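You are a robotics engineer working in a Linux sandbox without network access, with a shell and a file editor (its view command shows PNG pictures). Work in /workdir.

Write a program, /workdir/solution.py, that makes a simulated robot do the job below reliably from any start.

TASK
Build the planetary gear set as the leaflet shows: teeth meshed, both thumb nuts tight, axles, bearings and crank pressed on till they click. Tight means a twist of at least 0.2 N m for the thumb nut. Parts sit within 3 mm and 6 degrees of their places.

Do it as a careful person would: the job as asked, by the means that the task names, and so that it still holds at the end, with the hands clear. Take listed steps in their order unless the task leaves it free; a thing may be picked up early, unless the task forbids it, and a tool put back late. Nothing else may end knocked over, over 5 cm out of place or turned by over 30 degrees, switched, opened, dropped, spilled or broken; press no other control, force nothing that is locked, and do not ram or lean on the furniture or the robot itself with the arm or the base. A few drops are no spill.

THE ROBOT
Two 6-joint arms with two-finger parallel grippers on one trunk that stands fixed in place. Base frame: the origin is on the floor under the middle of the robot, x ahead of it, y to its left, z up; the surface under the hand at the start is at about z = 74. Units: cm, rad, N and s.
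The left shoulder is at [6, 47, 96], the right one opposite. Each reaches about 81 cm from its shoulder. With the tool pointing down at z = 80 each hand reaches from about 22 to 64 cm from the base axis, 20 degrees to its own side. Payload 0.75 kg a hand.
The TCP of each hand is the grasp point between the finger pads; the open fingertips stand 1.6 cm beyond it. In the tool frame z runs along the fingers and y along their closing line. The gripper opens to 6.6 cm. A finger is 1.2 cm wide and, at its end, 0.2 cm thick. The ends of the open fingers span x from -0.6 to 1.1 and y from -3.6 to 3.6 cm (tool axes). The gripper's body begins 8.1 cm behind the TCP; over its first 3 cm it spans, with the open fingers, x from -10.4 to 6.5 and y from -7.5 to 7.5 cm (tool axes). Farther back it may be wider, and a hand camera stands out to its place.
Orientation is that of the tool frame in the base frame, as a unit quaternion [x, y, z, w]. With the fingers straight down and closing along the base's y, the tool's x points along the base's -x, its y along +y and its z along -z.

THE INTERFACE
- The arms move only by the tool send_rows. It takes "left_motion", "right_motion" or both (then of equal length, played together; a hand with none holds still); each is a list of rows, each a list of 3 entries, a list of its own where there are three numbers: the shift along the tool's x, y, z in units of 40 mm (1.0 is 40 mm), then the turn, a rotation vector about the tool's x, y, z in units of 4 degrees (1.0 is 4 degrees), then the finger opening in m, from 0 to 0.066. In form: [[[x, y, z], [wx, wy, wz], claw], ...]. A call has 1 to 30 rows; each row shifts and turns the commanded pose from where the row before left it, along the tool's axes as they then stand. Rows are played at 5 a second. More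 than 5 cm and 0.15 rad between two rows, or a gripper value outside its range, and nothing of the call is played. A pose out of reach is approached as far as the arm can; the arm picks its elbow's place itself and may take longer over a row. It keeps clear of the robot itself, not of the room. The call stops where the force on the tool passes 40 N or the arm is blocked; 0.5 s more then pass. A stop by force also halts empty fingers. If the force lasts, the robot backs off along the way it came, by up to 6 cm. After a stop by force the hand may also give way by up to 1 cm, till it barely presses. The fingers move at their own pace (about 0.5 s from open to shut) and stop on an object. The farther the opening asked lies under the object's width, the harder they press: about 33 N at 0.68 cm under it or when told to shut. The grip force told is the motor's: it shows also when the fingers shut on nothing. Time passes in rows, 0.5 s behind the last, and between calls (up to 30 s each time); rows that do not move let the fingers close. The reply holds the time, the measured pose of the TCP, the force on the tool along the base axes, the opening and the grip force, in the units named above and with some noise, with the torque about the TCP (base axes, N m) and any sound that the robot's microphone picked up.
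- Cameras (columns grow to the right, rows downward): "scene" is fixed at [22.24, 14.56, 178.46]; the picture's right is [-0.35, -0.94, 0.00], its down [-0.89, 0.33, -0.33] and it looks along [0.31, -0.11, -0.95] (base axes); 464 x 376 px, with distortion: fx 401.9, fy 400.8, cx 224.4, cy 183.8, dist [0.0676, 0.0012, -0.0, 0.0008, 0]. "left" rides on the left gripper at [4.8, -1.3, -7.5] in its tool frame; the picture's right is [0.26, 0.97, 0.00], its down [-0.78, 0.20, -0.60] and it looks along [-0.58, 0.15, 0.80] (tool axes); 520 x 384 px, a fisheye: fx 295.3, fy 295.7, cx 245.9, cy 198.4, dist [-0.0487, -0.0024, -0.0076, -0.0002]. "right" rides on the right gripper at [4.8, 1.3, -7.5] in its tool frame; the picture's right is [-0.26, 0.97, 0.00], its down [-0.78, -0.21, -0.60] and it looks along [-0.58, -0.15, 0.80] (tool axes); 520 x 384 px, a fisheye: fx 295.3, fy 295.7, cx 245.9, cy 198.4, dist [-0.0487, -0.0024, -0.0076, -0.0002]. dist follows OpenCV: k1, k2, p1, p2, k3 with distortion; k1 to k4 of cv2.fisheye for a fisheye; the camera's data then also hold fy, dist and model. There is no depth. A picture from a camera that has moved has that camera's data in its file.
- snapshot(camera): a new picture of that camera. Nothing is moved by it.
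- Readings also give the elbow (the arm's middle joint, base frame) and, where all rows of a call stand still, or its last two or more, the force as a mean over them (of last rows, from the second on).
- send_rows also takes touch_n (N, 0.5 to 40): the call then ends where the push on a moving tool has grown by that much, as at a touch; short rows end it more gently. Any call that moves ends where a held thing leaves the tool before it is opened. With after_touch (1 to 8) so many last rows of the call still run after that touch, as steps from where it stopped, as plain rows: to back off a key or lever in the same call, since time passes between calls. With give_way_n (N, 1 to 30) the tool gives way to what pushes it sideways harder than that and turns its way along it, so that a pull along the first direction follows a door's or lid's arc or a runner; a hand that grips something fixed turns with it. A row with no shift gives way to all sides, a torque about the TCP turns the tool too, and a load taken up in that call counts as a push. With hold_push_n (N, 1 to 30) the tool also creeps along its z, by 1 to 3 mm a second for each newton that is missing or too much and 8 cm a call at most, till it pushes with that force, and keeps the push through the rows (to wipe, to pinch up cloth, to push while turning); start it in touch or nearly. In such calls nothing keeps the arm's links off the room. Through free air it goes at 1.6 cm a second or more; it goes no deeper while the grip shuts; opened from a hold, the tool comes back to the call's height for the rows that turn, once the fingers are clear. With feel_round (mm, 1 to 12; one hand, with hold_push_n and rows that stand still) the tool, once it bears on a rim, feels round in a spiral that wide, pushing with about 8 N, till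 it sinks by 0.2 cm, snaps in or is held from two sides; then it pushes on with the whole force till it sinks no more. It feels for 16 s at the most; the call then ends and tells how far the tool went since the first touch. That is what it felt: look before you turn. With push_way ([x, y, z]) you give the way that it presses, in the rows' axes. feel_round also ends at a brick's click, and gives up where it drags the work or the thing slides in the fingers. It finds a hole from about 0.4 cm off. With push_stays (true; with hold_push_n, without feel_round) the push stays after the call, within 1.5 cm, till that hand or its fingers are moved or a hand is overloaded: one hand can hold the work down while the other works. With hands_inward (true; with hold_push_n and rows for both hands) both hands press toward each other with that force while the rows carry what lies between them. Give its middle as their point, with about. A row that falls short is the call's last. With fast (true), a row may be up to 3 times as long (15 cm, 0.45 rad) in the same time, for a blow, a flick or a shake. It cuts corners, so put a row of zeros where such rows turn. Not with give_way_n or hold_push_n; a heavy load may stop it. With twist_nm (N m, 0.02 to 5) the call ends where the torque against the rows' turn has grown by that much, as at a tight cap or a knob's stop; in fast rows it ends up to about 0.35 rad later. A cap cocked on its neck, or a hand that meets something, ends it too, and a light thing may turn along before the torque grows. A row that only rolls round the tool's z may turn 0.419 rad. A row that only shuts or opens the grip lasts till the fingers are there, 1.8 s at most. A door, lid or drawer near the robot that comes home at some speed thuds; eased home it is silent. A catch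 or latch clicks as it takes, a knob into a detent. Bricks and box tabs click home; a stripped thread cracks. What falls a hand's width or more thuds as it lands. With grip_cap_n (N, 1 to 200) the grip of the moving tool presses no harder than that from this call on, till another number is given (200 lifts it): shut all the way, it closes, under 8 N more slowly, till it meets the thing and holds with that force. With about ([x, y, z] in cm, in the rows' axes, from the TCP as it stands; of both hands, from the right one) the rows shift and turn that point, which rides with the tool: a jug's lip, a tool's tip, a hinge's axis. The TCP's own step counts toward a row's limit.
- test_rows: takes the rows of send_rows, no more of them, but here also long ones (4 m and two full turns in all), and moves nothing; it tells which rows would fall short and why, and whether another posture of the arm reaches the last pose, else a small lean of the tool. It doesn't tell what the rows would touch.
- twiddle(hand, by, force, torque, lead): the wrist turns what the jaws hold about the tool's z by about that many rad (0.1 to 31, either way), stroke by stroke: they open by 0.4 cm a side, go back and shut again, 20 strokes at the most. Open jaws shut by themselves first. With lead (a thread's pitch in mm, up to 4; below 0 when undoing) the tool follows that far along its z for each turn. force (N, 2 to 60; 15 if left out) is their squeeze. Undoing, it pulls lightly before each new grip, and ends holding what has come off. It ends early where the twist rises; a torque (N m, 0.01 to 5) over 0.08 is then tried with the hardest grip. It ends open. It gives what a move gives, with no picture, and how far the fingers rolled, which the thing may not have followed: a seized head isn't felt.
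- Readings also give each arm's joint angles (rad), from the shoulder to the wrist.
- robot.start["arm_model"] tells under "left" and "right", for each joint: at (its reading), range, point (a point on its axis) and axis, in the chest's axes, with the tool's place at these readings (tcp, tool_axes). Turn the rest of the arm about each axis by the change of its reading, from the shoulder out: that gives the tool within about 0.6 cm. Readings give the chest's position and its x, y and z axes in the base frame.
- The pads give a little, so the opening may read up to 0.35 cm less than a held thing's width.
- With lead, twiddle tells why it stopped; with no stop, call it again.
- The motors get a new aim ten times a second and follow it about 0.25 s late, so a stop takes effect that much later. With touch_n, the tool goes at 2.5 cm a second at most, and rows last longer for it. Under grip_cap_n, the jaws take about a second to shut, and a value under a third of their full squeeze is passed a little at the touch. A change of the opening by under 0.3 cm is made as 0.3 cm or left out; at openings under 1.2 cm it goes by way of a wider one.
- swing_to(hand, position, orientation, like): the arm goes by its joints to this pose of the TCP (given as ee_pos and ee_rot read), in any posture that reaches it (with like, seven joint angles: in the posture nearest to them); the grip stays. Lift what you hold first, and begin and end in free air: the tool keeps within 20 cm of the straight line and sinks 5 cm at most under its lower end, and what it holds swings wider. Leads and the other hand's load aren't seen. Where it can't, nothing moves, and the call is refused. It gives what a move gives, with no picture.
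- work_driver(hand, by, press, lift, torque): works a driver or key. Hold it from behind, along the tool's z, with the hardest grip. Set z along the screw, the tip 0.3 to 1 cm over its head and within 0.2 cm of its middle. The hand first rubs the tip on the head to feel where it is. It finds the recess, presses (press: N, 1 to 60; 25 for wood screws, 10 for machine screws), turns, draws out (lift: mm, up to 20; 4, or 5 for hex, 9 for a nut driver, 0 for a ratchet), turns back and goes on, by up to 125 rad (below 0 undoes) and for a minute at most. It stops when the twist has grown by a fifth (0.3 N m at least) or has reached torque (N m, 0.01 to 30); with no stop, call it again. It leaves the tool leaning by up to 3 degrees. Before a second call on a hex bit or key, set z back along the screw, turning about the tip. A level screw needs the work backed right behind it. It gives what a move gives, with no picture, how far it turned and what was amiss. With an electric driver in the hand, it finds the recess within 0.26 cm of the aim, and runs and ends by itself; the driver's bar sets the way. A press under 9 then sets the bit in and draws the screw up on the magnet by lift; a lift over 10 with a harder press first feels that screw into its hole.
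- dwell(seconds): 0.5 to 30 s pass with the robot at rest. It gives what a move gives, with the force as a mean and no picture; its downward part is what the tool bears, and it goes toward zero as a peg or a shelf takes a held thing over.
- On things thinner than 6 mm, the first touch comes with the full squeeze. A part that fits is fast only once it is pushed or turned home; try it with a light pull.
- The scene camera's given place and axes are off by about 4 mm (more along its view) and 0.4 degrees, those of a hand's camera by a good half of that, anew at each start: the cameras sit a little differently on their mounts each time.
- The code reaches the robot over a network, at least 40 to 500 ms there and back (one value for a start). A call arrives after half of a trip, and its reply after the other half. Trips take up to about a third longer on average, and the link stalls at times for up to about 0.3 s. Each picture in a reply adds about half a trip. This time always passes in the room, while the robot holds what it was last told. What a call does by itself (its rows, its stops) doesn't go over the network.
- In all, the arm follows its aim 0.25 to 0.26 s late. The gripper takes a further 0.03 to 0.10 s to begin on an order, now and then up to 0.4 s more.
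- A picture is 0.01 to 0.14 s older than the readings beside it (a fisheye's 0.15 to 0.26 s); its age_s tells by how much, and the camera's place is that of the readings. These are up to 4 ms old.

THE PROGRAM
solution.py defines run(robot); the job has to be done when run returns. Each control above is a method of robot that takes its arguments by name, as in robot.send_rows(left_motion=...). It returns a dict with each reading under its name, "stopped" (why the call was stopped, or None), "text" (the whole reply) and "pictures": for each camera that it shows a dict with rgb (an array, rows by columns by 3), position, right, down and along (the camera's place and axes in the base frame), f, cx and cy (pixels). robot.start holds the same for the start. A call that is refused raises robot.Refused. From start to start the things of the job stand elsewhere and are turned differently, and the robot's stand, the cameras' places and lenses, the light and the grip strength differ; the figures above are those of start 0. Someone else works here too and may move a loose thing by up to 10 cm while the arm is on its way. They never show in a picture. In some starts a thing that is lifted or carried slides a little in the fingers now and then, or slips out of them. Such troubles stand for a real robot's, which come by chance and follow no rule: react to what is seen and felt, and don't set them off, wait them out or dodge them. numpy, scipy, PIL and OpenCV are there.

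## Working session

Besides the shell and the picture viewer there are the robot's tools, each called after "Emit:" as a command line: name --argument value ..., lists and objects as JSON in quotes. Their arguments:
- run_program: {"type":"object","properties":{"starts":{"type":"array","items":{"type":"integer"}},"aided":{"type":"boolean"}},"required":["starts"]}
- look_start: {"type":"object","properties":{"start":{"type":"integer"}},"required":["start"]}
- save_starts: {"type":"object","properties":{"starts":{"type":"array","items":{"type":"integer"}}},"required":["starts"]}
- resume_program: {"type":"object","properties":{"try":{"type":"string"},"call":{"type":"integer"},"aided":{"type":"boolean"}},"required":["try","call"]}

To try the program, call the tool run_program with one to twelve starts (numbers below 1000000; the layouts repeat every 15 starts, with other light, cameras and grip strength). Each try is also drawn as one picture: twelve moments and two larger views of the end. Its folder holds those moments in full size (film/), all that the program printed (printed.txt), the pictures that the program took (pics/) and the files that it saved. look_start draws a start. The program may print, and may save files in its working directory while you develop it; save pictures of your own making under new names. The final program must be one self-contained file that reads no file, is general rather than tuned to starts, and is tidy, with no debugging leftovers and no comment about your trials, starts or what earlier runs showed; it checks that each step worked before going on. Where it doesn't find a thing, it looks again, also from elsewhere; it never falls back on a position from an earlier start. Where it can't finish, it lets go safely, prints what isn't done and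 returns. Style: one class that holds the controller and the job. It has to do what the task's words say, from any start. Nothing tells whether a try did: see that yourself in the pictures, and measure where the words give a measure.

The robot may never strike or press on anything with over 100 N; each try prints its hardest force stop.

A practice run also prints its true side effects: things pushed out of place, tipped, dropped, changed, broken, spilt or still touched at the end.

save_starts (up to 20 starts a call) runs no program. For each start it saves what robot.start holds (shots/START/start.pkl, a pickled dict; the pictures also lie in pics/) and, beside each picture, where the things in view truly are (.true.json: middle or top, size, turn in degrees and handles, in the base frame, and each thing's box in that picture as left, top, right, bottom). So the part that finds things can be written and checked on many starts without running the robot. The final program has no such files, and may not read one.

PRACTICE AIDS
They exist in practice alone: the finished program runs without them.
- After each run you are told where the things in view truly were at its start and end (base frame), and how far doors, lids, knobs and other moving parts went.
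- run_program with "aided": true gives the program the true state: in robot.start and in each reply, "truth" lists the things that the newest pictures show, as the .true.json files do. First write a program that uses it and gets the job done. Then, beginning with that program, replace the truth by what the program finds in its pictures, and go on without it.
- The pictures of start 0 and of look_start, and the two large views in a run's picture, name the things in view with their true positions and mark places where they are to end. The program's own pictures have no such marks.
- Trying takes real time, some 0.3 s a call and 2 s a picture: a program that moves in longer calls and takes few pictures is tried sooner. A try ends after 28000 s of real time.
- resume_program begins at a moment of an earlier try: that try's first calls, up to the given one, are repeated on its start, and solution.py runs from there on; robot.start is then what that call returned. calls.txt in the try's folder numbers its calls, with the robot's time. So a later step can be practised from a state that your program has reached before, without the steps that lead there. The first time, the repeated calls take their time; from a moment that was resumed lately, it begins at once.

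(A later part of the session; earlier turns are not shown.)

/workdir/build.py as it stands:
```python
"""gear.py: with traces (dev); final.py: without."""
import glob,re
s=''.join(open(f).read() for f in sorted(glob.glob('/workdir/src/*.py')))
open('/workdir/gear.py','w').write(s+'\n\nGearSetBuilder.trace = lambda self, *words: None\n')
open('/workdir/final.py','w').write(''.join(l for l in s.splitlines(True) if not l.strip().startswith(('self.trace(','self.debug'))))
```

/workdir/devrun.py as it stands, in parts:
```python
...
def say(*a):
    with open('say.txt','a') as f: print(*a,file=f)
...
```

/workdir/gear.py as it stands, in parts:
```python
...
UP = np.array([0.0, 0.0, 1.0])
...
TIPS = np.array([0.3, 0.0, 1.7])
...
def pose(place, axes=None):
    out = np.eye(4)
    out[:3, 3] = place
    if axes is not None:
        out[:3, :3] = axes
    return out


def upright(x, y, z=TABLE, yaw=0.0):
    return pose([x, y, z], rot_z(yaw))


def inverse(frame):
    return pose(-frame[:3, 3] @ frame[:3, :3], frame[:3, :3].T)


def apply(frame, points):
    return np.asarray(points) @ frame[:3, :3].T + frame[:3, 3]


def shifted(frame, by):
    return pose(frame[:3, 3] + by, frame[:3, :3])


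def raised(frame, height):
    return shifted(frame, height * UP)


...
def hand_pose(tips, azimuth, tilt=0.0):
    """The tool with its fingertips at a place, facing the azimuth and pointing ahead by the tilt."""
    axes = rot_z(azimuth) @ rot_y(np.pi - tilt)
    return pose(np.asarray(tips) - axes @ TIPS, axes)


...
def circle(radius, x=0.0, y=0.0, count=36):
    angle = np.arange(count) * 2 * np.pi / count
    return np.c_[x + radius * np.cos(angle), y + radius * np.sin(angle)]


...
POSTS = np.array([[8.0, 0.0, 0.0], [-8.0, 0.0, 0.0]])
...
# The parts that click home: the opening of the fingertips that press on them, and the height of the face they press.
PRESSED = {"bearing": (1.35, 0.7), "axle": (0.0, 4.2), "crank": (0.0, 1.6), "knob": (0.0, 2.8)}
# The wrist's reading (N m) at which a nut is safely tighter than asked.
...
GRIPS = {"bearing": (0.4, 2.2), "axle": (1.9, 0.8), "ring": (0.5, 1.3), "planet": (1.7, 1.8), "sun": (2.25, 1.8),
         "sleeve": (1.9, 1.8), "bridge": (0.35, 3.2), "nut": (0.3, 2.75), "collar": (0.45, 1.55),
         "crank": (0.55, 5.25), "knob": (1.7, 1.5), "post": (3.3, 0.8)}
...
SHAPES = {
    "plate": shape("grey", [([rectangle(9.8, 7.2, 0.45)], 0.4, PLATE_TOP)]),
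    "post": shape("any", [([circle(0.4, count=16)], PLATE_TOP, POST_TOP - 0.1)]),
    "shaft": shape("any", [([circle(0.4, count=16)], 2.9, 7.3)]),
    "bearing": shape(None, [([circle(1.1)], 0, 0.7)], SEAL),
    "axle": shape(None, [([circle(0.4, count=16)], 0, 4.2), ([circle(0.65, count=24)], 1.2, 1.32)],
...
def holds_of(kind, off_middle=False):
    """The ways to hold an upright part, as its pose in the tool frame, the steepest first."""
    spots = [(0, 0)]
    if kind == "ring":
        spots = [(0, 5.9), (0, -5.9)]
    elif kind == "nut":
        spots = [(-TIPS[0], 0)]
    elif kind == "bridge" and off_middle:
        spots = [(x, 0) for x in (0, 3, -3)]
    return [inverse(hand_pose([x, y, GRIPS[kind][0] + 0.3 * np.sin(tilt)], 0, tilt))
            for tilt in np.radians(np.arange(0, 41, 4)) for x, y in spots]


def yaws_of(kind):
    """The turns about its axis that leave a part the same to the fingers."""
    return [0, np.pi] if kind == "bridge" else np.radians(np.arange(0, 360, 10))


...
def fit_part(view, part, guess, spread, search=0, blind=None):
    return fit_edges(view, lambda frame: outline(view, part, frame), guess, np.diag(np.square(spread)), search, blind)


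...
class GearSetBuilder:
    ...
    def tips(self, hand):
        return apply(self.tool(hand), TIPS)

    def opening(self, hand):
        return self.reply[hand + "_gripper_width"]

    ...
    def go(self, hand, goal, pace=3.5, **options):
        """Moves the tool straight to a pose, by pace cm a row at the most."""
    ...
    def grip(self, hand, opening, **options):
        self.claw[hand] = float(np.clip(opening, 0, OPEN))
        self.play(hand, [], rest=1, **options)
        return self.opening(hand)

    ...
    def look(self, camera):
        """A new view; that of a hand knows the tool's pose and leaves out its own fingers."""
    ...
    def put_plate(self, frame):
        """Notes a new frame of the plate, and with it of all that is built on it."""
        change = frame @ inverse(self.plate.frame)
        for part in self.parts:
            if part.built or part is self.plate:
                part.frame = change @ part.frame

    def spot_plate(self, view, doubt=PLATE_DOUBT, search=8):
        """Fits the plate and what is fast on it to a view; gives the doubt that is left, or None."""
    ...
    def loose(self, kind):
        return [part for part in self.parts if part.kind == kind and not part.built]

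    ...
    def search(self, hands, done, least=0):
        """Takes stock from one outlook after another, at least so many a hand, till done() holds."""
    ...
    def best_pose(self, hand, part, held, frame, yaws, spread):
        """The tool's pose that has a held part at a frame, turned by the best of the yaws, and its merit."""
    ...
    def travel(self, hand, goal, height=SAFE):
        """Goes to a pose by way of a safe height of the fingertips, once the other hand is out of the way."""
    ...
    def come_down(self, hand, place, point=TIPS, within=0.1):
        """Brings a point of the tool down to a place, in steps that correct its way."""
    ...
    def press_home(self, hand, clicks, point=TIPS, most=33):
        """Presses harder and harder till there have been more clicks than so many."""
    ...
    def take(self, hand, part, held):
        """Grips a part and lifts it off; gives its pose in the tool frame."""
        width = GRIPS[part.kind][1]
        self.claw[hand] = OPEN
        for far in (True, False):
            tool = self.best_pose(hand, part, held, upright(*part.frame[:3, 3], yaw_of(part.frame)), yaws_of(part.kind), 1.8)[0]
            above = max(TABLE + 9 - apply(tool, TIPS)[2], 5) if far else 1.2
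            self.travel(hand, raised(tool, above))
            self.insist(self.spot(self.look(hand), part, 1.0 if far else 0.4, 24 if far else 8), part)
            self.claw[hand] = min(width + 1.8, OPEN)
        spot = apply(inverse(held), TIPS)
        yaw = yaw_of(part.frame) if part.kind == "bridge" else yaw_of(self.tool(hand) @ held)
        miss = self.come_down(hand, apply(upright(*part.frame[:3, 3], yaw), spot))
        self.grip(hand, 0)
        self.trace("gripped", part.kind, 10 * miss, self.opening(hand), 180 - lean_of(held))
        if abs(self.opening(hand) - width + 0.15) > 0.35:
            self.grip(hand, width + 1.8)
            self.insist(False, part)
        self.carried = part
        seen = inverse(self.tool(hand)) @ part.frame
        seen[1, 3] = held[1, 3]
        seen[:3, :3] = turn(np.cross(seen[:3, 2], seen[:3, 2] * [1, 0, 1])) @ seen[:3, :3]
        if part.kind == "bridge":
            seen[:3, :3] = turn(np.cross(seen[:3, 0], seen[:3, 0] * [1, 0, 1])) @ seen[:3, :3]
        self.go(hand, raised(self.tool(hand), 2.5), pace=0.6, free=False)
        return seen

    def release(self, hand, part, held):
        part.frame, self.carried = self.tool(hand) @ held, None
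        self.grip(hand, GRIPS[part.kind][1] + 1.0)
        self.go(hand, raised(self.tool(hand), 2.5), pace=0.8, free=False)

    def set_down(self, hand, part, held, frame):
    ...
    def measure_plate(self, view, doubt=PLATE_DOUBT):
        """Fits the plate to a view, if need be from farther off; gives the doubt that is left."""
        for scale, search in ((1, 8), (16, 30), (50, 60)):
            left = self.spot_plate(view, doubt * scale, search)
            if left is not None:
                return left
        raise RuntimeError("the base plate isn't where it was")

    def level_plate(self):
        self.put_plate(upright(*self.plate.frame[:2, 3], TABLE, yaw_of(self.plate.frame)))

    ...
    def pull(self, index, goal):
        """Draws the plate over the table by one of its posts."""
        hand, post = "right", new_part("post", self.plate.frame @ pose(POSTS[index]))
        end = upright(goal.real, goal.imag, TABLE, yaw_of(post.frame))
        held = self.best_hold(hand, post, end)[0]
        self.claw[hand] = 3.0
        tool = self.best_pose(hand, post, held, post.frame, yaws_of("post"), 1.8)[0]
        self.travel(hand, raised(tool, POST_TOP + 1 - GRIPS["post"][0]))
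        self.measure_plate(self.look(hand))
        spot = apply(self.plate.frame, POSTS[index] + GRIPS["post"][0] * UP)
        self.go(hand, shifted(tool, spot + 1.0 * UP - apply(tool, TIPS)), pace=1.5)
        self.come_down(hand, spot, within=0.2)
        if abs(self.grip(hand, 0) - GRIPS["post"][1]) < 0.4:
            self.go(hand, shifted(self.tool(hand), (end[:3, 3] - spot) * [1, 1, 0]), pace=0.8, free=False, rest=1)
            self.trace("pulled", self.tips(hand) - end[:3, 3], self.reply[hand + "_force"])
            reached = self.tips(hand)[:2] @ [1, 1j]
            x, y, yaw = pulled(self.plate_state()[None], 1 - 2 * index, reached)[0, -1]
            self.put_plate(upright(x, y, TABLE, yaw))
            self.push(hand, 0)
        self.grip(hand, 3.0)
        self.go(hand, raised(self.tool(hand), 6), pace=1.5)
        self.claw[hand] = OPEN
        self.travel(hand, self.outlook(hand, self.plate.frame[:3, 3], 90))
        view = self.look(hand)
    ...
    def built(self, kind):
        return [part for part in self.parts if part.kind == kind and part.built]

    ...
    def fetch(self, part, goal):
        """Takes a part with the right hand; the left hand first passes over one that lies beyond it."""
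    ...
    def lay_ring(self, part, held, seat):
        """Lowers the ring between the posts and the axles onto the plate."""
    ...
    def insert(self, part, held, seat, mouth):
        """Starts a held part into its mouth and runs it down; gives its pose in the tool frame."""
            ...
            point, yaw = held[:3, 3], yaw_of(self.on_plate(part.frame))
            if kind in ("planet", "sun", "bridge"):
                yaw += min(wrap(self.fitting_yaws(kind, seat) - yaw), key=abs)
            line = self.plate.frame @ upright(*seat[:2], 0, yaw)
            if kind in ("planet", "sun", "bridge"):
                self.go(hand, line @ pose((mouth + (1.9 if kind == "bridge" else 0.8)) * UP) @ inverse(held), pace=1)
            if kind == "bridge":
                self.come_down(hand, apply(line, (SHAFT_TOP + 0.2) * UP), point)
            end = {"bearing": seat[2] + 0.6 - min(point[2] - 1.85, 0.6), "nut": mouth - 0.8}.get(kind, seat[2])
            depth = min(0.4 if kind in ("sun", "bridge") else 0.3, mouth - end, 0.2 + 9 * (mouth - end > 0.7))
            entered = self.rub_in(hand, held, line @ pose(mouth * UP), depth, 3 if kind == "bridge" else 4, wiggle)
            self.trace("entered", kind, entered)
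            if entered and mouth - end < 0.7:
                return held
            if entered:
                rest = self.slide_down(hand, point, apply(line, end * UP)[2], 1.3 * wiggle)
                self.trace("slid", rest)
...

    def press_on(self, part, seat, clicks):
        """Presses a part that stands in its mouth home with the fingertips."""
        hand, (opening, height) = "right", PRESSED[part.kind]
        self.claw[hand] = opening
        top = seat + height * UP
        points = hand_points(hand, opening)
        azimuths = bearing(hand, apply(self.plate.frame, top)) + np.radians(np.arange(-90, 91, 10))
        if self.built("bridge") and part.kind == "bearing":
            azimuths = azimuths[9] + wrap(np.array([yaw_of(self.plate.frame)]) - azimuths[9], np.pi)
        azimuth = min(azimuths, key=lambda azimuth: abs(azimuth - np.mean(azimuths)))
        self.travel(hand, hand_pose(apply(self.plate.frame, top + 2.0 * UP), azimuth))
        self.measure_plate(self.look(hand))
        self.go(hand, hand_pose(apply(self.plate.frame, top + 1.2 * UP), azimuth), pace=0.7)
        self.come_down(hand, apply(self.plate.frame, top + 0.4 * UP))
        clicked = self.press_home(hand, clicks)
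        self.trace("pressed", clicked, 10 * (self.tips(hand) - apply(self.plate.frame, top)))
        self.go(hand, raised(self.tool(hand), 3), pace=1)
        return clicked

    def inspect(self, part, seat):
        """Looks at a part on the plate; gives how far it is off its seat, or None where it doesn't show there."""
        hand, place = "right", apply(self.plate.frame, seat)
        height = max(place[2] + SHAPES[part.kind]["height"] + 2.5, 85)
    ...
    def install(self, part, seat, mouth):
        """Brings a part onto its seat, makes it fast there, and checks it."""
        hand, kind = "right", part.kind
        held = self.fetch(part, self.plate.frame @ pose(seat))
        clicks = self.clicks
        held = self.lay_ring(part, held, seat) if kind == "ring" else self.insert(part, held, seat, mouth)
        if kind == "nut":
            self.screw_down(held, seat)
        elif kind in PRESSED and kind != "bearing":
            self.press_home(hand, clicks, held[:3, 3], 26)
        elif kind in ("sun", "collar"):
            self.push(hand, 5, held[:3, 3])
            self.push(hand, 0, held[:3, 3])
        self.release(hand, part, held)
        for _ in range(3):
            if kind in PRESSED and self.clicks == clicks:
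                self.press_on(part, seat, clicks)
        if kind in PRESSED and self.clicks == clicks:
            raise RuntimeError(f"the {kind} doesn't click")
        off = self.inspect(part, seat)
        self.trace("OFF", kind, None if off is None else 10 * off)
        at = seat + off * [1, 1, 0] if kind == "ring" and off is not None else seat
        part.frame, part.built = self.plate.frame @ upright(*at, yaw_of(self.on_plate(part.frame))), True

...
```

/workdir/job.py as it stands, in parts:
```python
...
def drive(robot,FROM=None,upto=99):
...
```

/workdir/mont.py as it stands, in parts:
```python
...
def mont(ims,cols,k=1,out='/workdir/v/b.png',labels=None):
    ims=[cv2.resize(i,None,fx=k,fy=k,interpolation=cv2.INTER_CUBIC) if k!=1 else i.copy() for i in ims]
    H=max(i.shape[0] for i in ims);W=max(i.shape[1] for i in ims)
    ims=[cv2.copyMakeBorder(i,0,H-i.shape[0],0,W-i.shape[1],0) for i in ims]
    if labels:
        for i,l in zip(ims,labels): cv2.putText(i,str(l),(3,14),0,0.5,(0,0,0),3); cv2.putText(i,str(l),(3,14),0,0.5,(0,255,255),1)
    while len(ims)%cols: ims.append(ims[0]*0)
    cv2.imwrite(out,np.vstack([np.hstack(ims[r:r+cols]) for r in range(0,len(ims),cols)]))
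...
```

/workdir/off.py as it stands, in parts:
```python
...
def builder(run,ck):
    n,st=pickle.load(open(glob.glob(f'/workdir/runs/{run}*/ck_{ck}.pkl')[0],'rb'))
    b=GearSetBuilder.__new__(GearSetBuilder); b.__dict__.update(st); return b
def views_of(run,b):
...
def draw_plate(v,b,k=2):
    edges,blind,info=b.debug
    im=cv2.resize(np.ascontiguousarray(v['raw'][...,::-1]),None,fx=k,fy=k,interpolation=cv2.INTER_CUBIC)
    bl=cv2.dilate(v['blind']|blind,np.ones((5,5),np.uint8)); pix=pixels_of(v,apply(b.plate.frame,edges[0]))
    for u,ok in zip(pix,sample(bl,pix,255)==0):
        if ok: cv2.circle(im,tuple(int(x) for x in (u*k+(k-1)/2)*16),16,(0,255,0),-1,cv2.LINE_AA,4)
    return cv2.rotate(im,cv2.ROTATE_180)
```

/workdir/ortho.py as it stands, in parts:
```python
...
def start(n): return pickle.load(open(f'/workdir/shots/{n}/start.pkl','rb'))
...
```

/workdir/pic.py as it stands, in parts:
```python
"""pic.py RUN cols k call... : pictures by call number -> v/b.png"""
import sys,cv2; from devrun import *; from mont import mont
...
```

View /workdir/v/b.png

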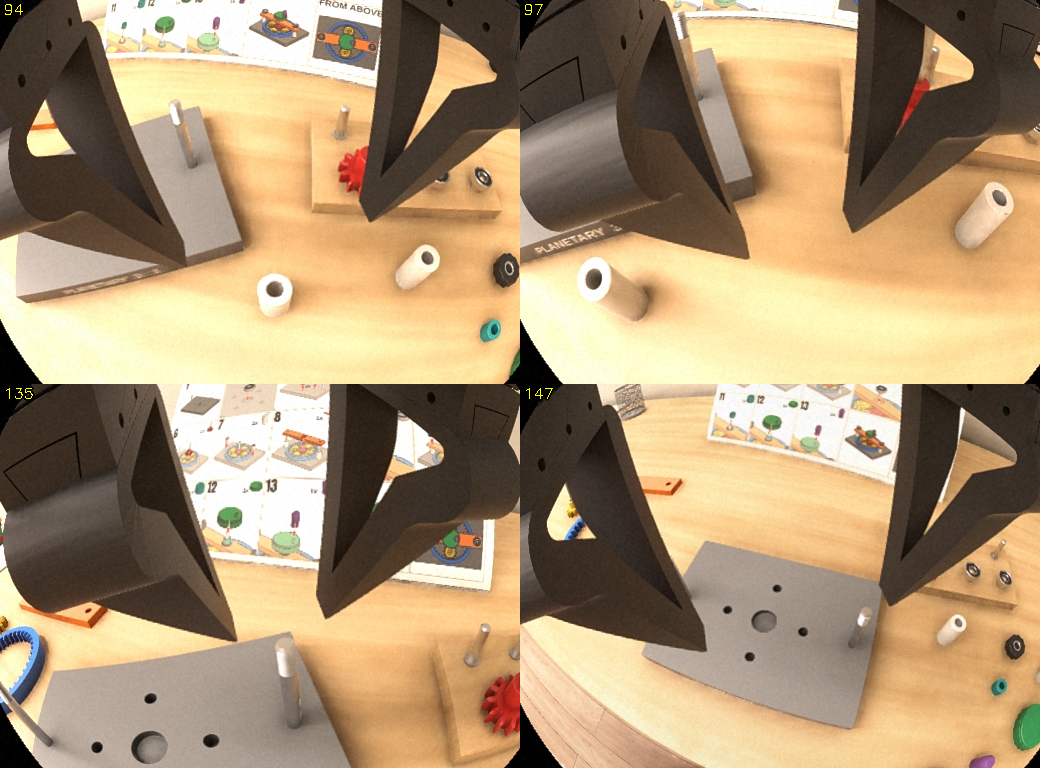

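```bash
cd /workdir; cat > ed.py <<'E'
def sub(f,a,b,n=1):
    f='/workdir/src/'+{'a':'a_head','b':'b_shapes','c':'c_vision','d':'d_control','e':'e_hand','f':'f_site','g':'g_job'}[f]+'.py'
    s=open(f).read(); assert s.count(a)>=1,(f,a); assert n!=1 or s.count(a)==1,('many',a); open(f,'w').write(s.replace(a,b))
def fn(f,name,new):
    """replace a whole def (function or method) by new text"""
    import re
    f='/workdir/src/'+{'a':'a_head','b':'b_shapes','c':'c_vision','d':'d_control','e':'e_hand','f':'f_site','g':'g_job'}[f]+'.py'
    s=open(f).read(); m=re.search(r'^( *)def '+name+r'\(',s,re.M); ind=m.group(1); L=s[m.start():].split('\n'); k=1
    while k<len(L) and (not L[k].strip() or L[k].startswith(ind+' ')): k+=1
    while not L[k-1].strip(): k-=1
    open(f,'w').write(s[:m.start()]+new.strip('\n')+'\n'+'\n'.join(L[k:]))
E
python3 - <<'E'
from ed import *
sub('b','''    return [inverse(hand_pose([x, y, GRIPS[kind][0] + 0.3 * np.sin(tilt)], 0, tilt))
''','''    beyond = 1.6 if kind == "post" else 0.0
    return [inverse(hand_pose([x + beyond * np.sin(tilt), y, GRIPS[kind][0] + 0.3 * np.sin(tilt)], 0, tilt))
''')
sub('f','''        spot = apply(self.plate.frame, POSTS[index] + GRIPS["post"][0] * UP)
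        self.go(hand, shifted(tool, spot + 1.0 * UP - apply(tool, TIPS)), pace=1.5)
        self.come_down(hand, spot, within=0.2)
''','''        spot = apply(self.plate.frame, POSTS[index])
        tool = shifted(tool, spot - post.frame[:3, 3])
        self.go(hand, raised(tool, 1.0), pace=1.5)
        self.come_down(hand, apply(tool, TIPS), within=0.2)
''')
sub('f','''reached = self.tips(hand)[:2] @ [1, 1j]''','''reached = (self.tool(hand) @ held)[:2, 3] @ [1, 1j]''')
E
python3 build.py; cat > res.sh <<'E'
#!/bin/bash
# res.sh RUN CK [upto]: write solution.py that resumes; prints the call number
cd /workdir; python3 build.py
cat > solution.py <<F
import sys; sys.path.insert(0,'/workdir')
from job import drive
def run(robot): drive(robot,$( [ -n "$1" ] && echo "('$1','$2')" || echo None ),${3:-99})
F
[ -n "$1" ] && grep "CHECKPOINT $2 " runs/$1*/say.txt; python3 -c "import job"
E
chmod +x res.sh; ./res.sh 033 site
```

```text
CHECKPOINT site 163
```

Emit:
resume_program --try "033_start0" --call 163

```text
start 0: the program ran to its end; ended at 538 s after 168 calls; force stops 0; side effects: pg axle2 is still touched; picture: runs/034_start0/film.png
truly, at the start (base frame, cm): gear set base middle [58.7, -8.9, 77.9], turned -60.0 degrees; planet gear middle [44.9, 14.8, 75.3], turned -82.0 degrees; planet gear middle [43.2, 23.9, 75.3], turned -72.0 degrees; planet gear middle [60.1, 24.6, 75.3], turned -102.0 degrees; planet gear middle [54.9, 37.5, 75.3], turned -48.0 degrees; ring gear middle [56.4, 13.2, 74.7], turned -96.0 degrees; sun gear middle [64.1, -28.7, 78.5], turned -84.0 degrees; bridge bar middle [67.9, 15.6, 74.5], turned -85.0 degrees; spacer sleeve middle [54.2, -23.7, 75.7], turned -95.0 degrees; spacer sleeve middle [57.1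, -32.4, 75.7], turned -118.0 degrees; shaft collar middle [52.6, -39.9, 74.5], turned -119.0 degrees; planet axle middle [68.5, -26.7, 76.3], turned -84.0 degrees; planet axle middle [68.9, -30.9, 76.3], turned -84.0 degrees; planet axle middle [69.3, -35.1, 76.3], turned -84.0 degrees; planet axle middle [69.8, -39.2, 76.3], turned -84.0 degrees; ball bearing middle [64.7, -34.6, 76.5], turned -84.0 degrees
truly, at the end (base frame, cm): gear set base middle [49.2, -20.0, 77.9], turned -101.0 degrees; planet gear middle [44.9, 14.8, 75.3], turned -82.0 degrees; planet gear middle [43.2, 23.9, 75.3], turned -72.0 degrees; planet gear middle [60.1, 24.6, 75.3], turned -102.0 degrees; planet gear middle [54.9, 37.5, 75.3], turned -48.0 degrees; ring gear middle [56.4, 13.2, 74.7], turned -96.0 degrees; sun gear middle [64.0, -28.6, 78.5], turned -85.0 degrees; bridge bar middle [67.9, 15.6, 74.5], turned -85.0 degrees; spacer sleeve middle [54.8, -47.6, 75.7], turned -133.0 degrees; spacer sleeve middle [57.1, -32.4, 75.7], turned -118.0 degrees; shaft collar middle [52.6, -39.9, 74.5], turned -119.0 degrees; planet axle middle [68.5, -26.7, 76.3], turned -85.0 degrees; planet axle middle [68.8, -30.9, 76.3], turned -85.0 degrees; planet axle middle [47.8, -18.1, 79.3], turned -53.0 degrees; planet axle middle [48.5, -23.6, 76.7], turned -105.0 degrees; ball bearing middle [64.6, -34.6, 76.5], turned -85.0 degrees
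FAILED 2 RuntimeError("the axle doesn't click") 329 247
```

```bash
cd /workdir; cut -c1-150 runs/034_start0/say.txt | head -130; python3 pic.py 034 4 .6 -12 -11 -10 -9 -8 -7 -6 -5 -4 -3 -2 -1
```

```text
===== 0 bearing 163 0
    fetch bearing -0.24 
    spot bearing 0.91 51 [ 0.1  0.1 -0.4] [0.1 0.  0. ] 
    spot bearing 0.96 54 [ 0.4 -0.1 -0.7] [-0.   0.1  0. ] 
    gripped bearing [ 0.5 -1.1 -0.6] 2.07 4.0 
    spot plate 0.9 97 [-0.1  0.7  0.1] [-0.1 -0.   0.1] [0.1 0.1 0.2] 
    spot bearing 0.88 43 [-0.1  0.2  0.3] [-0.4 -0.6 -0. ] 
    wide True 
    spot bearing 0.86 42 [-0.2  0.2  0.4] [-0.1 -0.3 -0. ] 
    rub [-2.  -0.   5.3] [-0.2  0.2 -0.3] [-1.6 -0.8  0.7] 
    rub [ 1.  -0.1  2.5] [ 0.2 -0.5  0.2] [-0.7 -0.7  0.2] 
    rub [-0.1  0.  -0.4] [ 0.  -0.1  0.2] [-3.2 -1.3  2.2] 
    rub [ 0.9  0.  -0.6] [ 0.1 -0.2 -0.4] [-1.6 -0.2  2.8] 
    rub [-1.2  0.6 -2.4] [-0.3  0.2  0.2] [-1.3 -0.2  1.8] 
    entered bearing True 
    spot plate 0.85 95 [-0.3 -0.2 -0.2] [-0. -0. -0.] [0.1 0.1 0.2] 
    press 8 76.01 [2.7 1.1 8.5] 0 
    press 14 75.99 [ 1.7  0.8 16. ] 0 
    press 20 75.97 [ 1.3  1.5 17.7] 0 
    press 26 75.96 [-0.3 -0.8 21.5] 0 
    press 32 75.87 [-2.1 -1.1 26.1] 1 heard: snap
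    pressed True [-0.5 -0.3  0.2] 
    spot plate 0.85 272 [ 0.1 -0.2  0.3] [-0.1  0.  -0.2] [0.1 0.1 0.3] 
    spot bearing 1.0 56 [ 0.1  0.2 -1.1] [ 0.  0. -0.] 
    OFF bearing [-0.2  0.1 -1.1] 
CHECKPOINT 0 204
===== 1 axle 204 56
    fetch axle 6.04 
    spot axle 0.82 33 [-4.5 -1.5  0.6] [-0.2  0.1  0. ] 
    spot axle 0.78 31 [ 1.2  0.2 -1.2] [ 0.  -0.1 -0. ] 
    gripped axle [ 1.5 -0.1  1.1] 0.67 28.0 
    spot plate 0.86 167 [-1.2  0.   0.2] [0.1 0.3 0. ] [0.1 0.1 0.1] 
    spot axle 0.29 6 [0.1 0.3 2. ] [-1.  -3.9  0. ] 
    wide False 
    spot axle 0.27 6 [0.2 0.4 0.9] [-1. -1.  0.] 
    rub [-0.9  0.7  4.5] [ 0.1 -0.   0.2] [0.  0.7 0.7] 
    rub [-1.3 -0.8  1.5] [ 0.4  0.3 -0.1] [-1.3 -0.9  1.3] 
    rub [ 1.1  0.6 -0.1] [1.1 0.  0.2] [-0.7 -0.3  1.5] 
    rub [ 0.7 -0.7 -1.8] [1.  0.3 0.1] [-0.3  0.1  0.7] 
    rub [ 0.6 -0.3 -3.2] [ 1.2  0.2 -0.3] [0.4 0.5 1.1] 
    entered axle True 
    slide [-0.   0.   0.9] [ 1.  -0.2  1.2] 
    slid 0.09 
    press 8 74.65 [ 0.7 -0.1  8.6] 1 
    press 14 74.55 [ 3.   1.4 10.3] 2 heard: snap
    spot plate 0.86 259 [ 1.1 -0.2 -0.4] [-0.1 -0.4  0.1] [0.1 0.1 0.3] 
    spot axle 0.05 2 [-0.3  0.2 -9.3] [-0.1 -0.1  0. ] 
    spot plate 0.75 296 [0.2 0.1 0.4] [-0.2 -0.1 -0.1] [0.1 0.2 0.4] 
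    spot axle 0.02 1 [-0.2  0.3  9.6] [-0.1 -0.1 -0. ] 
    spot plate 0.82 248 [-1.  -0.6 -0.3] [0.2 0.2 0.1] [0.2 0.1 0.3] 
    spot axle 0.12 5 [ 0.1  1.1 -8.9] [-0.4  0.   0. ] 
    OFF axle None 
CHECKPOINT 1 243
===== 2 axle 243 110
    fetch axle 6.03 
    spot axle 0.82 33 [-2.9 -1.1  0.7] [-0.1  0.1  0. ] 
    spot axle 0.72 29 [ 1.7  0.1 -1.2] [-0.1 -0.1  0. ] 
    gripped axle [1.6 0.3 0.4] 0.67 28.0 
    spot plate 0.94 135 [0.7 1.1 0.6] [-0.1 -0.3 -0.2] [0.1 0.1 0.2] 
    spot axle 0.4 8 [-0.4  1.1  2. ] [ 4.9 -1.6  0. ] 
    wide False 
    spot axle 0.3 7 [-0.4  0.2  0.8] [ 0.8 -0.4  0. ] 
    rub [-2.  -1.1  4.2] [-0.3  0.1 -0.3] [-0.6 -1.   0.5] 
    rub [0.3 0.1 1.4] [-0.2 -0.5 -0.1] [-0.9 -1.8  0.4] 
    rub [-0.4 -0.1 -0.8] [-0.6 -0.7  0.2] [-1.2 -0.3  0.6] 
    rub [ 0.6  0.2 -1.9] [-0.6 -0.7 -0.4] [-3.4 -2.3  7.4] 
    rub [-0.4  0.6 -3.4] [-0.7 -0.6  0.4] [-0.8 -0.3  0.5] 
    entered axle True 
    slide [ 0.  -0.3  0.4] [-1.  -0.7  2. ] 
    slid 0.04 
    press 8 74.66 [1.1 1.1 8. ] 2 
    press 14 74.65 [ 0.   0.7 13. ] 2 
    press 20 74.63 [ 2.   1.4 16.8] 2 
    press 26 74.59 [ 1.4  1.2 19.3] 2 
    press 32 74.51 [ 2.   2.  23.3] 2 
    press 38 74.15 [ 4.3  3.3 21. ] 2 
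    press 44 74.08 [ 4.8  4.4 26.5] 2 
    spot plate 0.77 171 [-0.3 -0.3 -1.2] [-0.   0.1  0.2] [0.1 0.1 0.2] 
    press 8 79.14 [0.4 1.2 8.6] 2 
    press 14 79.01 [ 5.6  3.9 11.1] 2 
    press 20 78.8 [ 6.9  6.  13.2] 2 
    press 26 76.64 [2.6 3.5 5.8] 2 
    press 32 76.11 [ 3.9  3.  22.8] 2 
    press 38 75.76 [-0.9 -0.4 28. ] 2 
    press 44 75.74 [-2.5 -1.5 38.5] 2 
    pressed False [ -2.3  -2.2 -29. ] 
    spot plate 0.78 169 [-0.   0.1  0.6] [ 0. -0.  0.] [0.1 0.1 0.3] 
    press 8 78.26 [0.  0.3 0.5] 2 
    press 14 76.9 [1.8 0.9 1.2] 2 
    press 20 75.84 [ 5.5  4.  11.3] 2 
    press 26 75.82 [ 4.6  4.4 22.7] 2 
    press 32 75.8 [ 4.9  3.6 27.1] 2 
    press 38 75.79 [ 5.1  3.  34.9] 2 
    pressed False [-15.5 -11.4 -29.5] 
    spot plate 0.74 163 [ 0.  -0.1 -0.5] [-0.   0.1 -0. ] [0.1 0.1 0.3] 
    press 8 78.44 [-0.3 -1.   0.9] 2 
    press 14 77.28 [-1.   0.1  0.6] 2 
    press 20 75.84 [0.  0.6 5. ] 2 
    press 26 75.81 [-0.9 -0.7 20.5] 2 
    press 32 75.8 [-0.4 -0.6 25.6] 2 
    press 38 75.79 [-3.6 -1.8 28.5] 2 
    press 44 75.79 [ 0.4  0.6 35.9] 2 
    pressed False [-14.7 -10.6 -28.8] 
Traceback (most recent call last):
  File "/workdir/job.py", line 17, in drive
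    else: b.do_step(*STEPS[k]); checkpoint(b,str(k))
          ~~~~~~~~~^^^^^^^^^^^
  File "/workdir/gear.py", line 1712, in do_step
    self.persist(self.install, part, seat, mouth)
    ~~~~~~~~~~~~^^^^^^^^^^^^^^^^^^^^^^^^^^^^^^^^^
  File "/workdir/gear.py", line 1702, in persist
    return action(part, *arguments)
  File "/workdir/gear.py", line 1673, in install
    raise RuntimeError(f"the {kind} doesn't click")
RuntimeError: the axle doesn't click

FAILED 2 RuntimeError("the axle doesn't click")
```

View /workdir/v/b.png

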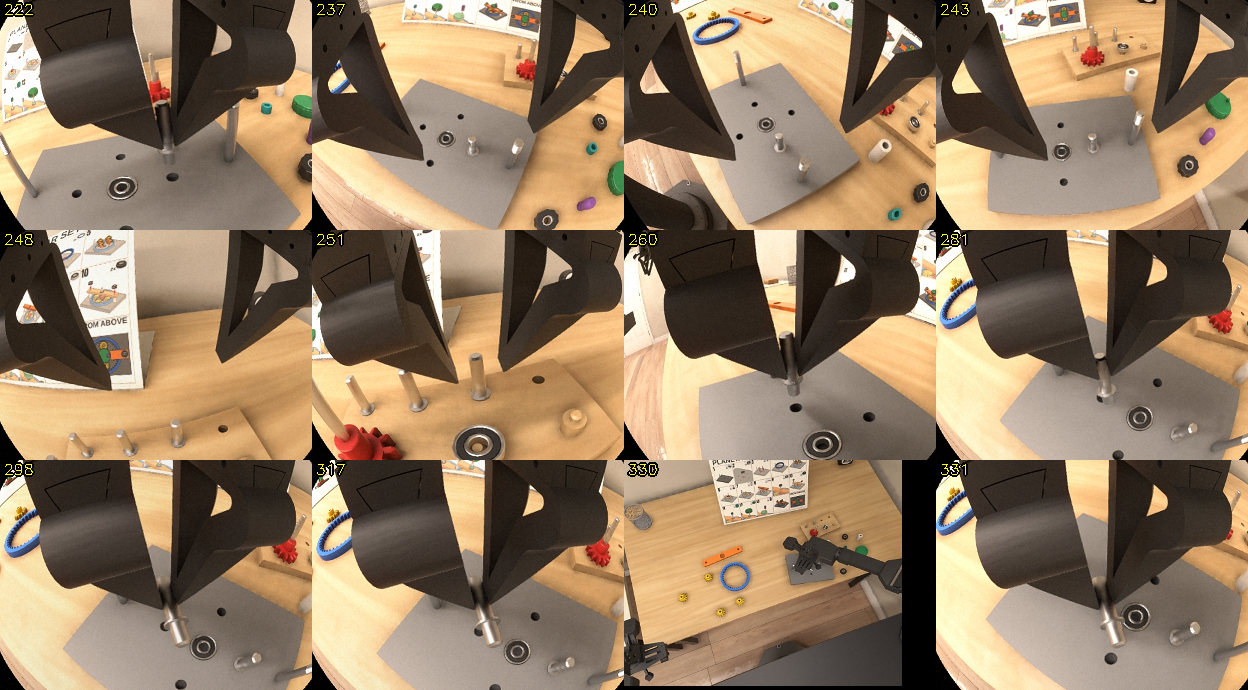

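```bash
cd /workdir; python3 pic.py 034 5 2.4 222:230,140,330,300 260:230,140,330,300 281:230,140,330,300 237:220,170,320,330 243:220,170,320,330 
```

```text
(no output)
```

View /workdir/v/b.png

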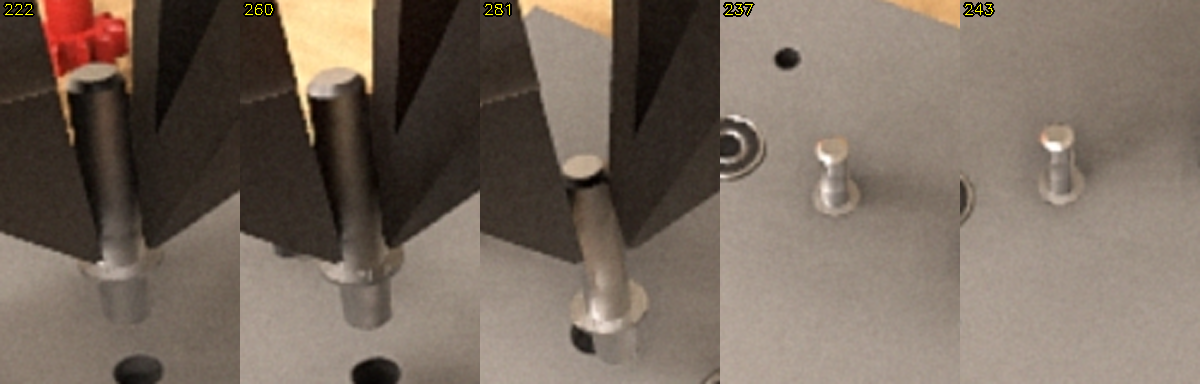

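```bash
cd /workdir; python3 - <<'E'
from ed import *
sub('b','''"axle": (0.0, 4.2), "crank": (0.0, 1.6), "knob": (0.0, 2.8)}''','''"axle": (0.0, 1.32), "crank": (0.0, 1.6), "knob": (0.0, 2.8)}''')
sub('e','''        self.go(hand, raised(self.tool(hand), 2.5), pace=0.8, free=False)
''','''        self.go(hand, raised(self.tool(hand), max(SHAPES[part.kind]["height"] - GRIPS[part.kind][0] + 1.2, 2.5)),
                pace=0.8, free=False)
''')
sub('e','''            self.travel(hand, raised(tool, above))
''','''            self.travel(hand, shifted(tool, above * (UP - 0.7 * far * tool[:3, 2] * [1, 1, 0])))
''')
fn('g','press_on','''
    def press_on(self, part, seat, clicks):
        """Presses a part that stands in its mouth home with upright fingertips; an axle is pressed on its flange."""
        hand, (opening, height) = "right", PRESSED[part.kind]
        self.level_plate()
        face, over = seat + height * UP, SHAPES[part.kind]["height"] - height + 1.5
        held = inverse(hand_pose([0, 0, height + 0.5], 0))
        yaws = [0, np.pi] if part.kind == "bearing" and self.built("bridge") else yaws_of(part.kind)
        tool = self.best_pose(hand, part, held, self.plate.frame @ pose(seat), yaws, 0)[0]
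        self.claw[hand] = 2.0 if part.kind == "axle" else opening
        self.travel(hand, raised(tool, over))
        self.measure_plate(self.look(hand))
        self.go(hand, shifted(tool, apply(self.plate.frame, face + 1.2 * UP) - apply(tool, TIPS)), pace=0.7)
        self.come_down(hand, apply(self.plate.frame, face + 0.4 * UP))
        if part.kind == "axle":
            self.grip(hand, opening)
        self.press_home(hand, clicks)
        self.trace("pressed", 10 * (self.tips(hand) - apply(self.plate.frame, face)), self.opening(hand))
        if part.kind == "axle":
            self.grip(hand, 2.0)
        self.go(hand, raised(self.tool(hand), over + 0.5), pace=1, free=False)
''')
sub('g','''        held = self.fetch(part, self.plate.frame @ pose(seat))
        clicks = self.clicks
        held = self.lay_ring(part, held, seat) if kind == "ring" else self.insert(part, held, seat, mouth)
''','''        lowest = seat + (kind == "bearing") * SHAPES[kind]["height"] * 6 / 7 * UP
        held = self.fetch(part, self.plate.frame @ pose(lowest))
        if kind == "axle":
            self.travel(hand, raised(self.tool(hand), 4)); self.travel(hand, shifted(self.tool(hand), [-14, -4, 0])); self.look(hand)
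        clicks = self.clicks
        held = self.lay_ring(part, held, seat) if kind == "ring" else self.insert(part, held, lowest, mouth)
'''.replace('SHAPES[kind]["height"] * 6 / 7','0.6'))
sub('g','''{"bearing": seat[2] + 0.6 - min(point[2] - 1.85, 0.6), "nut"''','''{"bearing": seat[2] - np.clip(point[2] - 1.85, 0.1, 0.5), "nut"''')
sub('g','''self.press_home(hand, clicks, held[:3, 3], 26)''','''self.press_home(hand, clicks, held[:3, 3], 17)''')
sub('g','''        off = self.inspect(part, seat)
''','''        off = None if kind == "axle" else self.inspect(part, seat)
''')
E
./res.sh 034 1
```

```text
CHECKPOINT 1 243
```

Emit:
resume_program --try "034_start0" --call 243

```text
start 0: the program ran to its end; ended at 727 s after 203 calls; force stops 0; side effects: pg ring is still touched; picture: runs/035_start0/film.png
truly, at the start (base frame, cm): gear set base middle [58.7, -8.9, 77.9], turned -60.0 degrees; planet gear middle [44.9, 14.8, 75.3], turned -82.0 degrees; planet gear middle [43.2, 23.9, 75.3], turned -72.0 degrees; planet gear middle [60.1, 24.6, 75.3], turned -102.0 degrees; planet gear middle [54.9, 37.5, 75.3], turned -48.0 degrees; ring gear middle [56.4, 13.2, 74.7], turned -96.0 degrees; sun gear middle [64.1, -28.7, 78.5], turned -84.0 degrees; bridge bar middle [67.9, 15.6, 74.5], turned -85.0 degrees; spacer sleeve middle [54.2, -23.7, 75.7], turned -95.0 degrees; spacer sleeve middle [57.1, -32.4, 75.7], turned -118.0 degrees; shaft collar middle [52.6, -39.9, 74.5], turned -119.0 degrees; planet axle middle [68.5, -26.7, 76.3], turned -84.0 degrees; planet axle middle [68.9, -30.9, 76.3], turned -84.0 degrees; planet axle middle [69.3, -35.1, 76.3], turned -84.0 degrees; planet axle middle [69.8, -39.2, 76.3], turned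 -84.0 degrees; ball bearing middle [64.7, -34.6, 76.5], turned -84.0 degrees
truly, at the end (base frame, cm): gear set base middle [49.1, -20.1, 77.9], turned -102.0 degrees; planet gear middle [44.9, 14.8, 75.3], turned -82.0 degrees; planet gear middle [43.2, 23.9, 75.3], turned -72.0 degrees; planet gear middle [60.1, 24.6, 75.3], turned -102.0 degrees; planet gear middle [54.9, 37.5, 75.3], turned -48.0 degrees; ring gear middle [49.1, -20.3, 77.2], turned -96.0 degrees; sun gear middle [64.1, -28.7, 78.5], turned -86.0 degrees; bridge bar middle [67.9, 15.6, 74.5], turned -85.0 degrees; spacer sleeve middle [54.8, -47.6, 75.7], turned -133.0 degrees; spacer sleeve middle [57.1, -32.4, 75.7], turned -118.0 degrees; shaft collar middle [52.6, -39.9, 74.5], turned -119.0 degrees; planet axle middle [45.6, -19.4, 76.7], turned -103.0 degrees; planet axle middle [52.7, -20.8, 76.7], turned -122.0 degrees; planet axle middle [49.9, -16.6, 76.7], turned -27.0 degrees; planet axle middle [48.4, -23.6, 76.7], turned -106.0 degrees; ball bearing middle [64.5, -34.7, 76.5], turned -86.0 degrees
FAILED 5 RuntimeError("the base plate isn't where it was") 444 255
```

```bash
cd /workdir; grep -v '^    rub' runs/035_start0/say.txt | cut -c1-130 | grep -v 'File\|^ *[~^]' | head -100; python3 pic.py 035 3 .8 -4 -3 -2
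```

```text
===== 2 axle 243 0
    fetch axle 6.03 
    spot axle 0.85 34 [-3.1 -1.4  0. ] [-0.1 -0.  -0. ] 
    spot axle 0.7 28 [ 1.6  0.2 -0.7] [-0. -0.  0.] 
    gripped axle [ 1.1 -0.1  0.5] 0.67 28.0 
    spot plate 0.96 134 [1.1 1.  0.4] [-0.1 -0.3 -0.1] [0.1 0.1 0.2] 
    spot axle 0.35 8 [-1.9  1.4  1.9] [ 5.1  0.5 -0. ] 
    wide False 
    spot axle 0.3 7 [-0.1  0.1  0.8] [ 0.4 -1.1  0. ] 
    entered axle True 
    slide [0.2 0.1 0.5] [-0.7 -0.7  3.8] 
    slid 0.05 
    press 8 74.66 [-1.7 -0.5  9.8] 2 
    press 14 74.64 [-1.6 -1.6 14.5] 2 
    press 20 74.53 [-0.5 -0.2 19. ] 3 heard: snap
    OFF axle None 
CHECKPOINT 2 281
===== 3 axle 281 51
    fetch axle 5.29 
    spot axle 0.82 33 [-1.9 -1.7  0.3] [ 0.   0.1 -0. ] 
    spot axle 0.78 31 [ 1.6  1.4 -1.2] [-0.2 -0.3  0. ] 
    gripped axle [ 0.2  0.3 -0.1] 0.67 24.0 
    spot plate 0.6 129 [-0.6 -0.5  0.1] [-0.1  0.   0.1] [0.1 0.1 0.1] 
    spot axle 0.33 8 [ 1.6 -1.3 -1. ] [-1.2  5.8 -0. ] 
    wide False 
    spot axle 0.17 4 [ 0.2 -0.   1. ] [ 0.1  0.1 -0. ] 
    entered axle True 
    slide [0.1 0.3 3. ] [1.1 0.8 2.6] 
    slide [-1.1 -0.3  1.1] [1.3 0.2 1.8] 
    slid 0.11 
    press 8 74.63 [5.1 1.9 4.2] 3 
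    press 14 74.6 [ 1.8  1.2 12.9] 3 
    press 20 74.59 [ 3.4  2.  14.9] 3 
    press 26 74.59 [ 3.5  1.8 18.9] 3 
    spot plate 0.77 167 [-0.6 -0.5 -0.6] [-0.1 -0.  -0.2] [0.1 0.1 0.3] 
    press 8 76.21 [0.9 0.3 9.8] 3 
    press 14 76.2 [ 1.3  0.  13.5] 3 
    press 20 76.18 [-0.6 -1.  17.4] 3 
    press 26 76.07 [-0.6 -0.5 20.1] 3 
    press 32 75.99 [ 1.7  1.5 23.1] 3 
    press 38 75.87 [ 1.8  1.1 26.8] 4 heard: snap
    pressed [-1.9 -0.5  0.6] 0.67 
    OFF axle None 
CHECKPOINT 3 339
===== 4 axle 339 134
    fetch axle 5.82 
    spot axle 0.8 32 [ 1.9 -1.6  0.1] [ 0.1 -0.  -0. ] 
    spot axle 0.72 29 [ 1.2  0.2 -0.2] [-0.2 -0.1 -0. ] 
    gripped axle [ 0.8  0.7 -0.8] 0.67 28.0 
    spot plate 0.64 121 [-0.9 -0.2 -0.4] [ 0.1  0.3 -0.1] [0.1 0.1 0.1] 
    spot axle 0.28 7 [-1.8 -0.9 -0.4] [-1.1  6.9 -0.1] 
    wide False 
    spot axle 0.28 7 [-0.8  0.5  0.6] [-1.1  1.5 -0. ] 
    entered axle True 
    slide [0.2 0.1 2. ] [0.2 1.8 2.1] 
    slide [0.2 0.1 1.7] [-0.4  0.3  4. ] 
    slid 0.17 
    press 8 74.73 [0.  2.1 8.3] 4 
    press 14 74.71 [ 0.5  1.7 13.4] 4 
    press 20 74.69 [ 1.7  1.2 18.1] 4 
    spot plate 0.54 135 [ 1.   0.5 -0.2] [-0.2 -0.1  0.1] [0.1 0.1 0.3] 
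    press 8 76.33 [2.5 1.9 9.1] 4 
    press 14 76.31 [ 1.3  1.7 14.2] 4 
    press 20 76.3 [ 0.9  1.4 17.7] 4 
    press 26 76.28 [-0.4 -0.1 20.8] 4 
    press 32 76.11 [ 1.2  1.8 20.9] 5 heard: snap
    pressed [-1.2 -0.3  2.4] 0.67 
    OFF axle None 
CHECKPOINT 4 394
===== 5 ring 394 198
    pass ring 6.99 
    spot ring 0.92 164 [-0.8  0.7 -0.7] [0.  0.1 2. ] 
    spot ring 0.8 73 [-0.  -0.4 -0.4] [ 0.   0.1 10.2] 
    gripped ring [-0.6  0.6 -0.2] 1.29 8.0 
    fetch ring 7.54 
    spot ring 0.9 172 [1.1 5.3 1. ] [0.  0.1 2. ] 
    spot ring 0.8 82 [0.6 0.  0.1] [0.2 0.3 9.7] 
    gripped ring [1.2 1.1 0.3] 1.29 0.0 
    spot plate 0.54 188 [-0.1 -0.  -1.7] [-0.1  0.1  0. ] [0.1 0.1 0.3] 
    spot ring 0.8 66 [-0.9 -0.8  0.4] [ 0.4  0.9 -0.1] 
    wide True 
    spot ring 0.82 68 [-0.9 -0.8  0.5] [ 0.4  0.9 -0.1] 
    spot plate 0.49 98 [ 1.   2.1 -3.6] [ 0.2 -1.4 -0.2] [0.1 0.1 0.1] 
    spot plate 0.49 99 [ 1.1  2.2 -3.8] [ 0.1 -1.5 -0.3] [0.1 0.1 0.1] 
    spot plate 0.5 100 [ 1.1  2.2 -3.9] [ 0.1 -1.5 -0.3] [0.1 0.1 0.1] 
Traceback (most recent call last):
RuntimeError: the base plate isn't where it was

FAILED 5 RuntimeError("the base plate isn't where it was")
```

View /workdir/v/b.png

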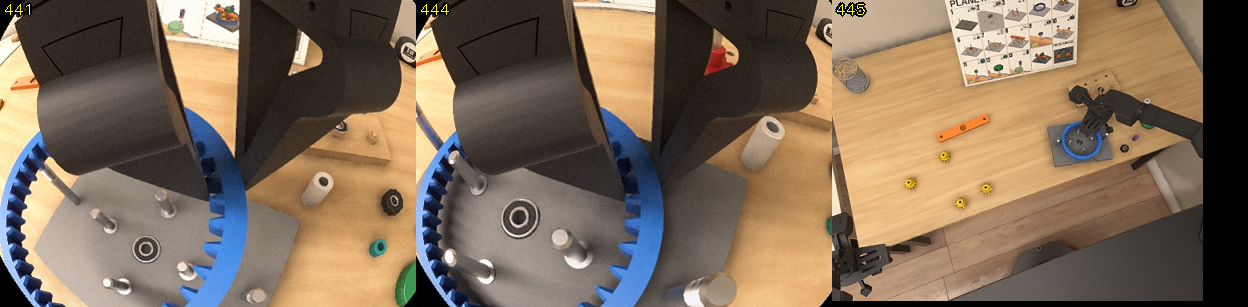

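```bash
cd /workdir; cat > t3.py <<'E'
from off import *
b=builder('035','4'); b.trace=lambda *a:print(*[np.round(x,2) if not isinstance(x,str) else x for x in a])
V=[m() for m in views_of('035',b)[-4:-2]]
ring=b.loose('ring')[0]; F=b.plate.frame.copy(); ims=[]
b.level_plate()
for variant in (0,1,2):
  SHAPES['axle']['marks']=[[(circle(0.65, count=24), 1.32, "steel"), (circle(0.39, count=16), 4.12, "steel")],[],[(circle(0.65, count=24), 1.32, "any"), (circle(0.39, count=16), 4.12, "any")]][variant]
  if variant==1: SHAPES['axle']['marks']=[(circle(0.01, count=3), 1.32, "steel")]
  b.put_plate(F); b.level_plate()
  for v,h in zip(V,(9.0,2.8)):
    ring.frame=b.plate.frame@upright(0,0,h)
    f,s,n,_=fit_part(v,SHAPES['ring'],ring.frame,[.4,.4,.4,.02,.02,.1],search=20); ring.frame=f
    b.spot_plate(v); 
    if variant==2: ims.append(draw_plate(v,b,1.3))
mont(ims,2)
E
python3 t3.py
```

```text
spot plate 0.54 188 [ 0.34  1.26 -5.27] [-0.1   0.1   0.07] [0.11 0.12 0.33]
spot plate 0.4 77 [ 1.03  3.17 -2.68] [-0.47 -0.29 -0.78] [0.1  0.17 0.25]
spot plate 0.11 14 [-1.98 -2.26  0.22] [0.01 0.03 0.05] [0.23 0.42 1.03]
spot plate 0.13 14 [ 1.57 -0.49 -4.81] [-0.41  0.1  -0.26] [0.19 0.14 0.28]
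spot plate 0.11 9 [-4.86  1.83 -2.25] [-0.66  0.06  1.8 ] [0.17 0.29 0.77]
spot plate 0.14 9 [-1.5   0.41  0.62] [-1.02  0.08  1.09] [0.27 0.41 1.16]
```

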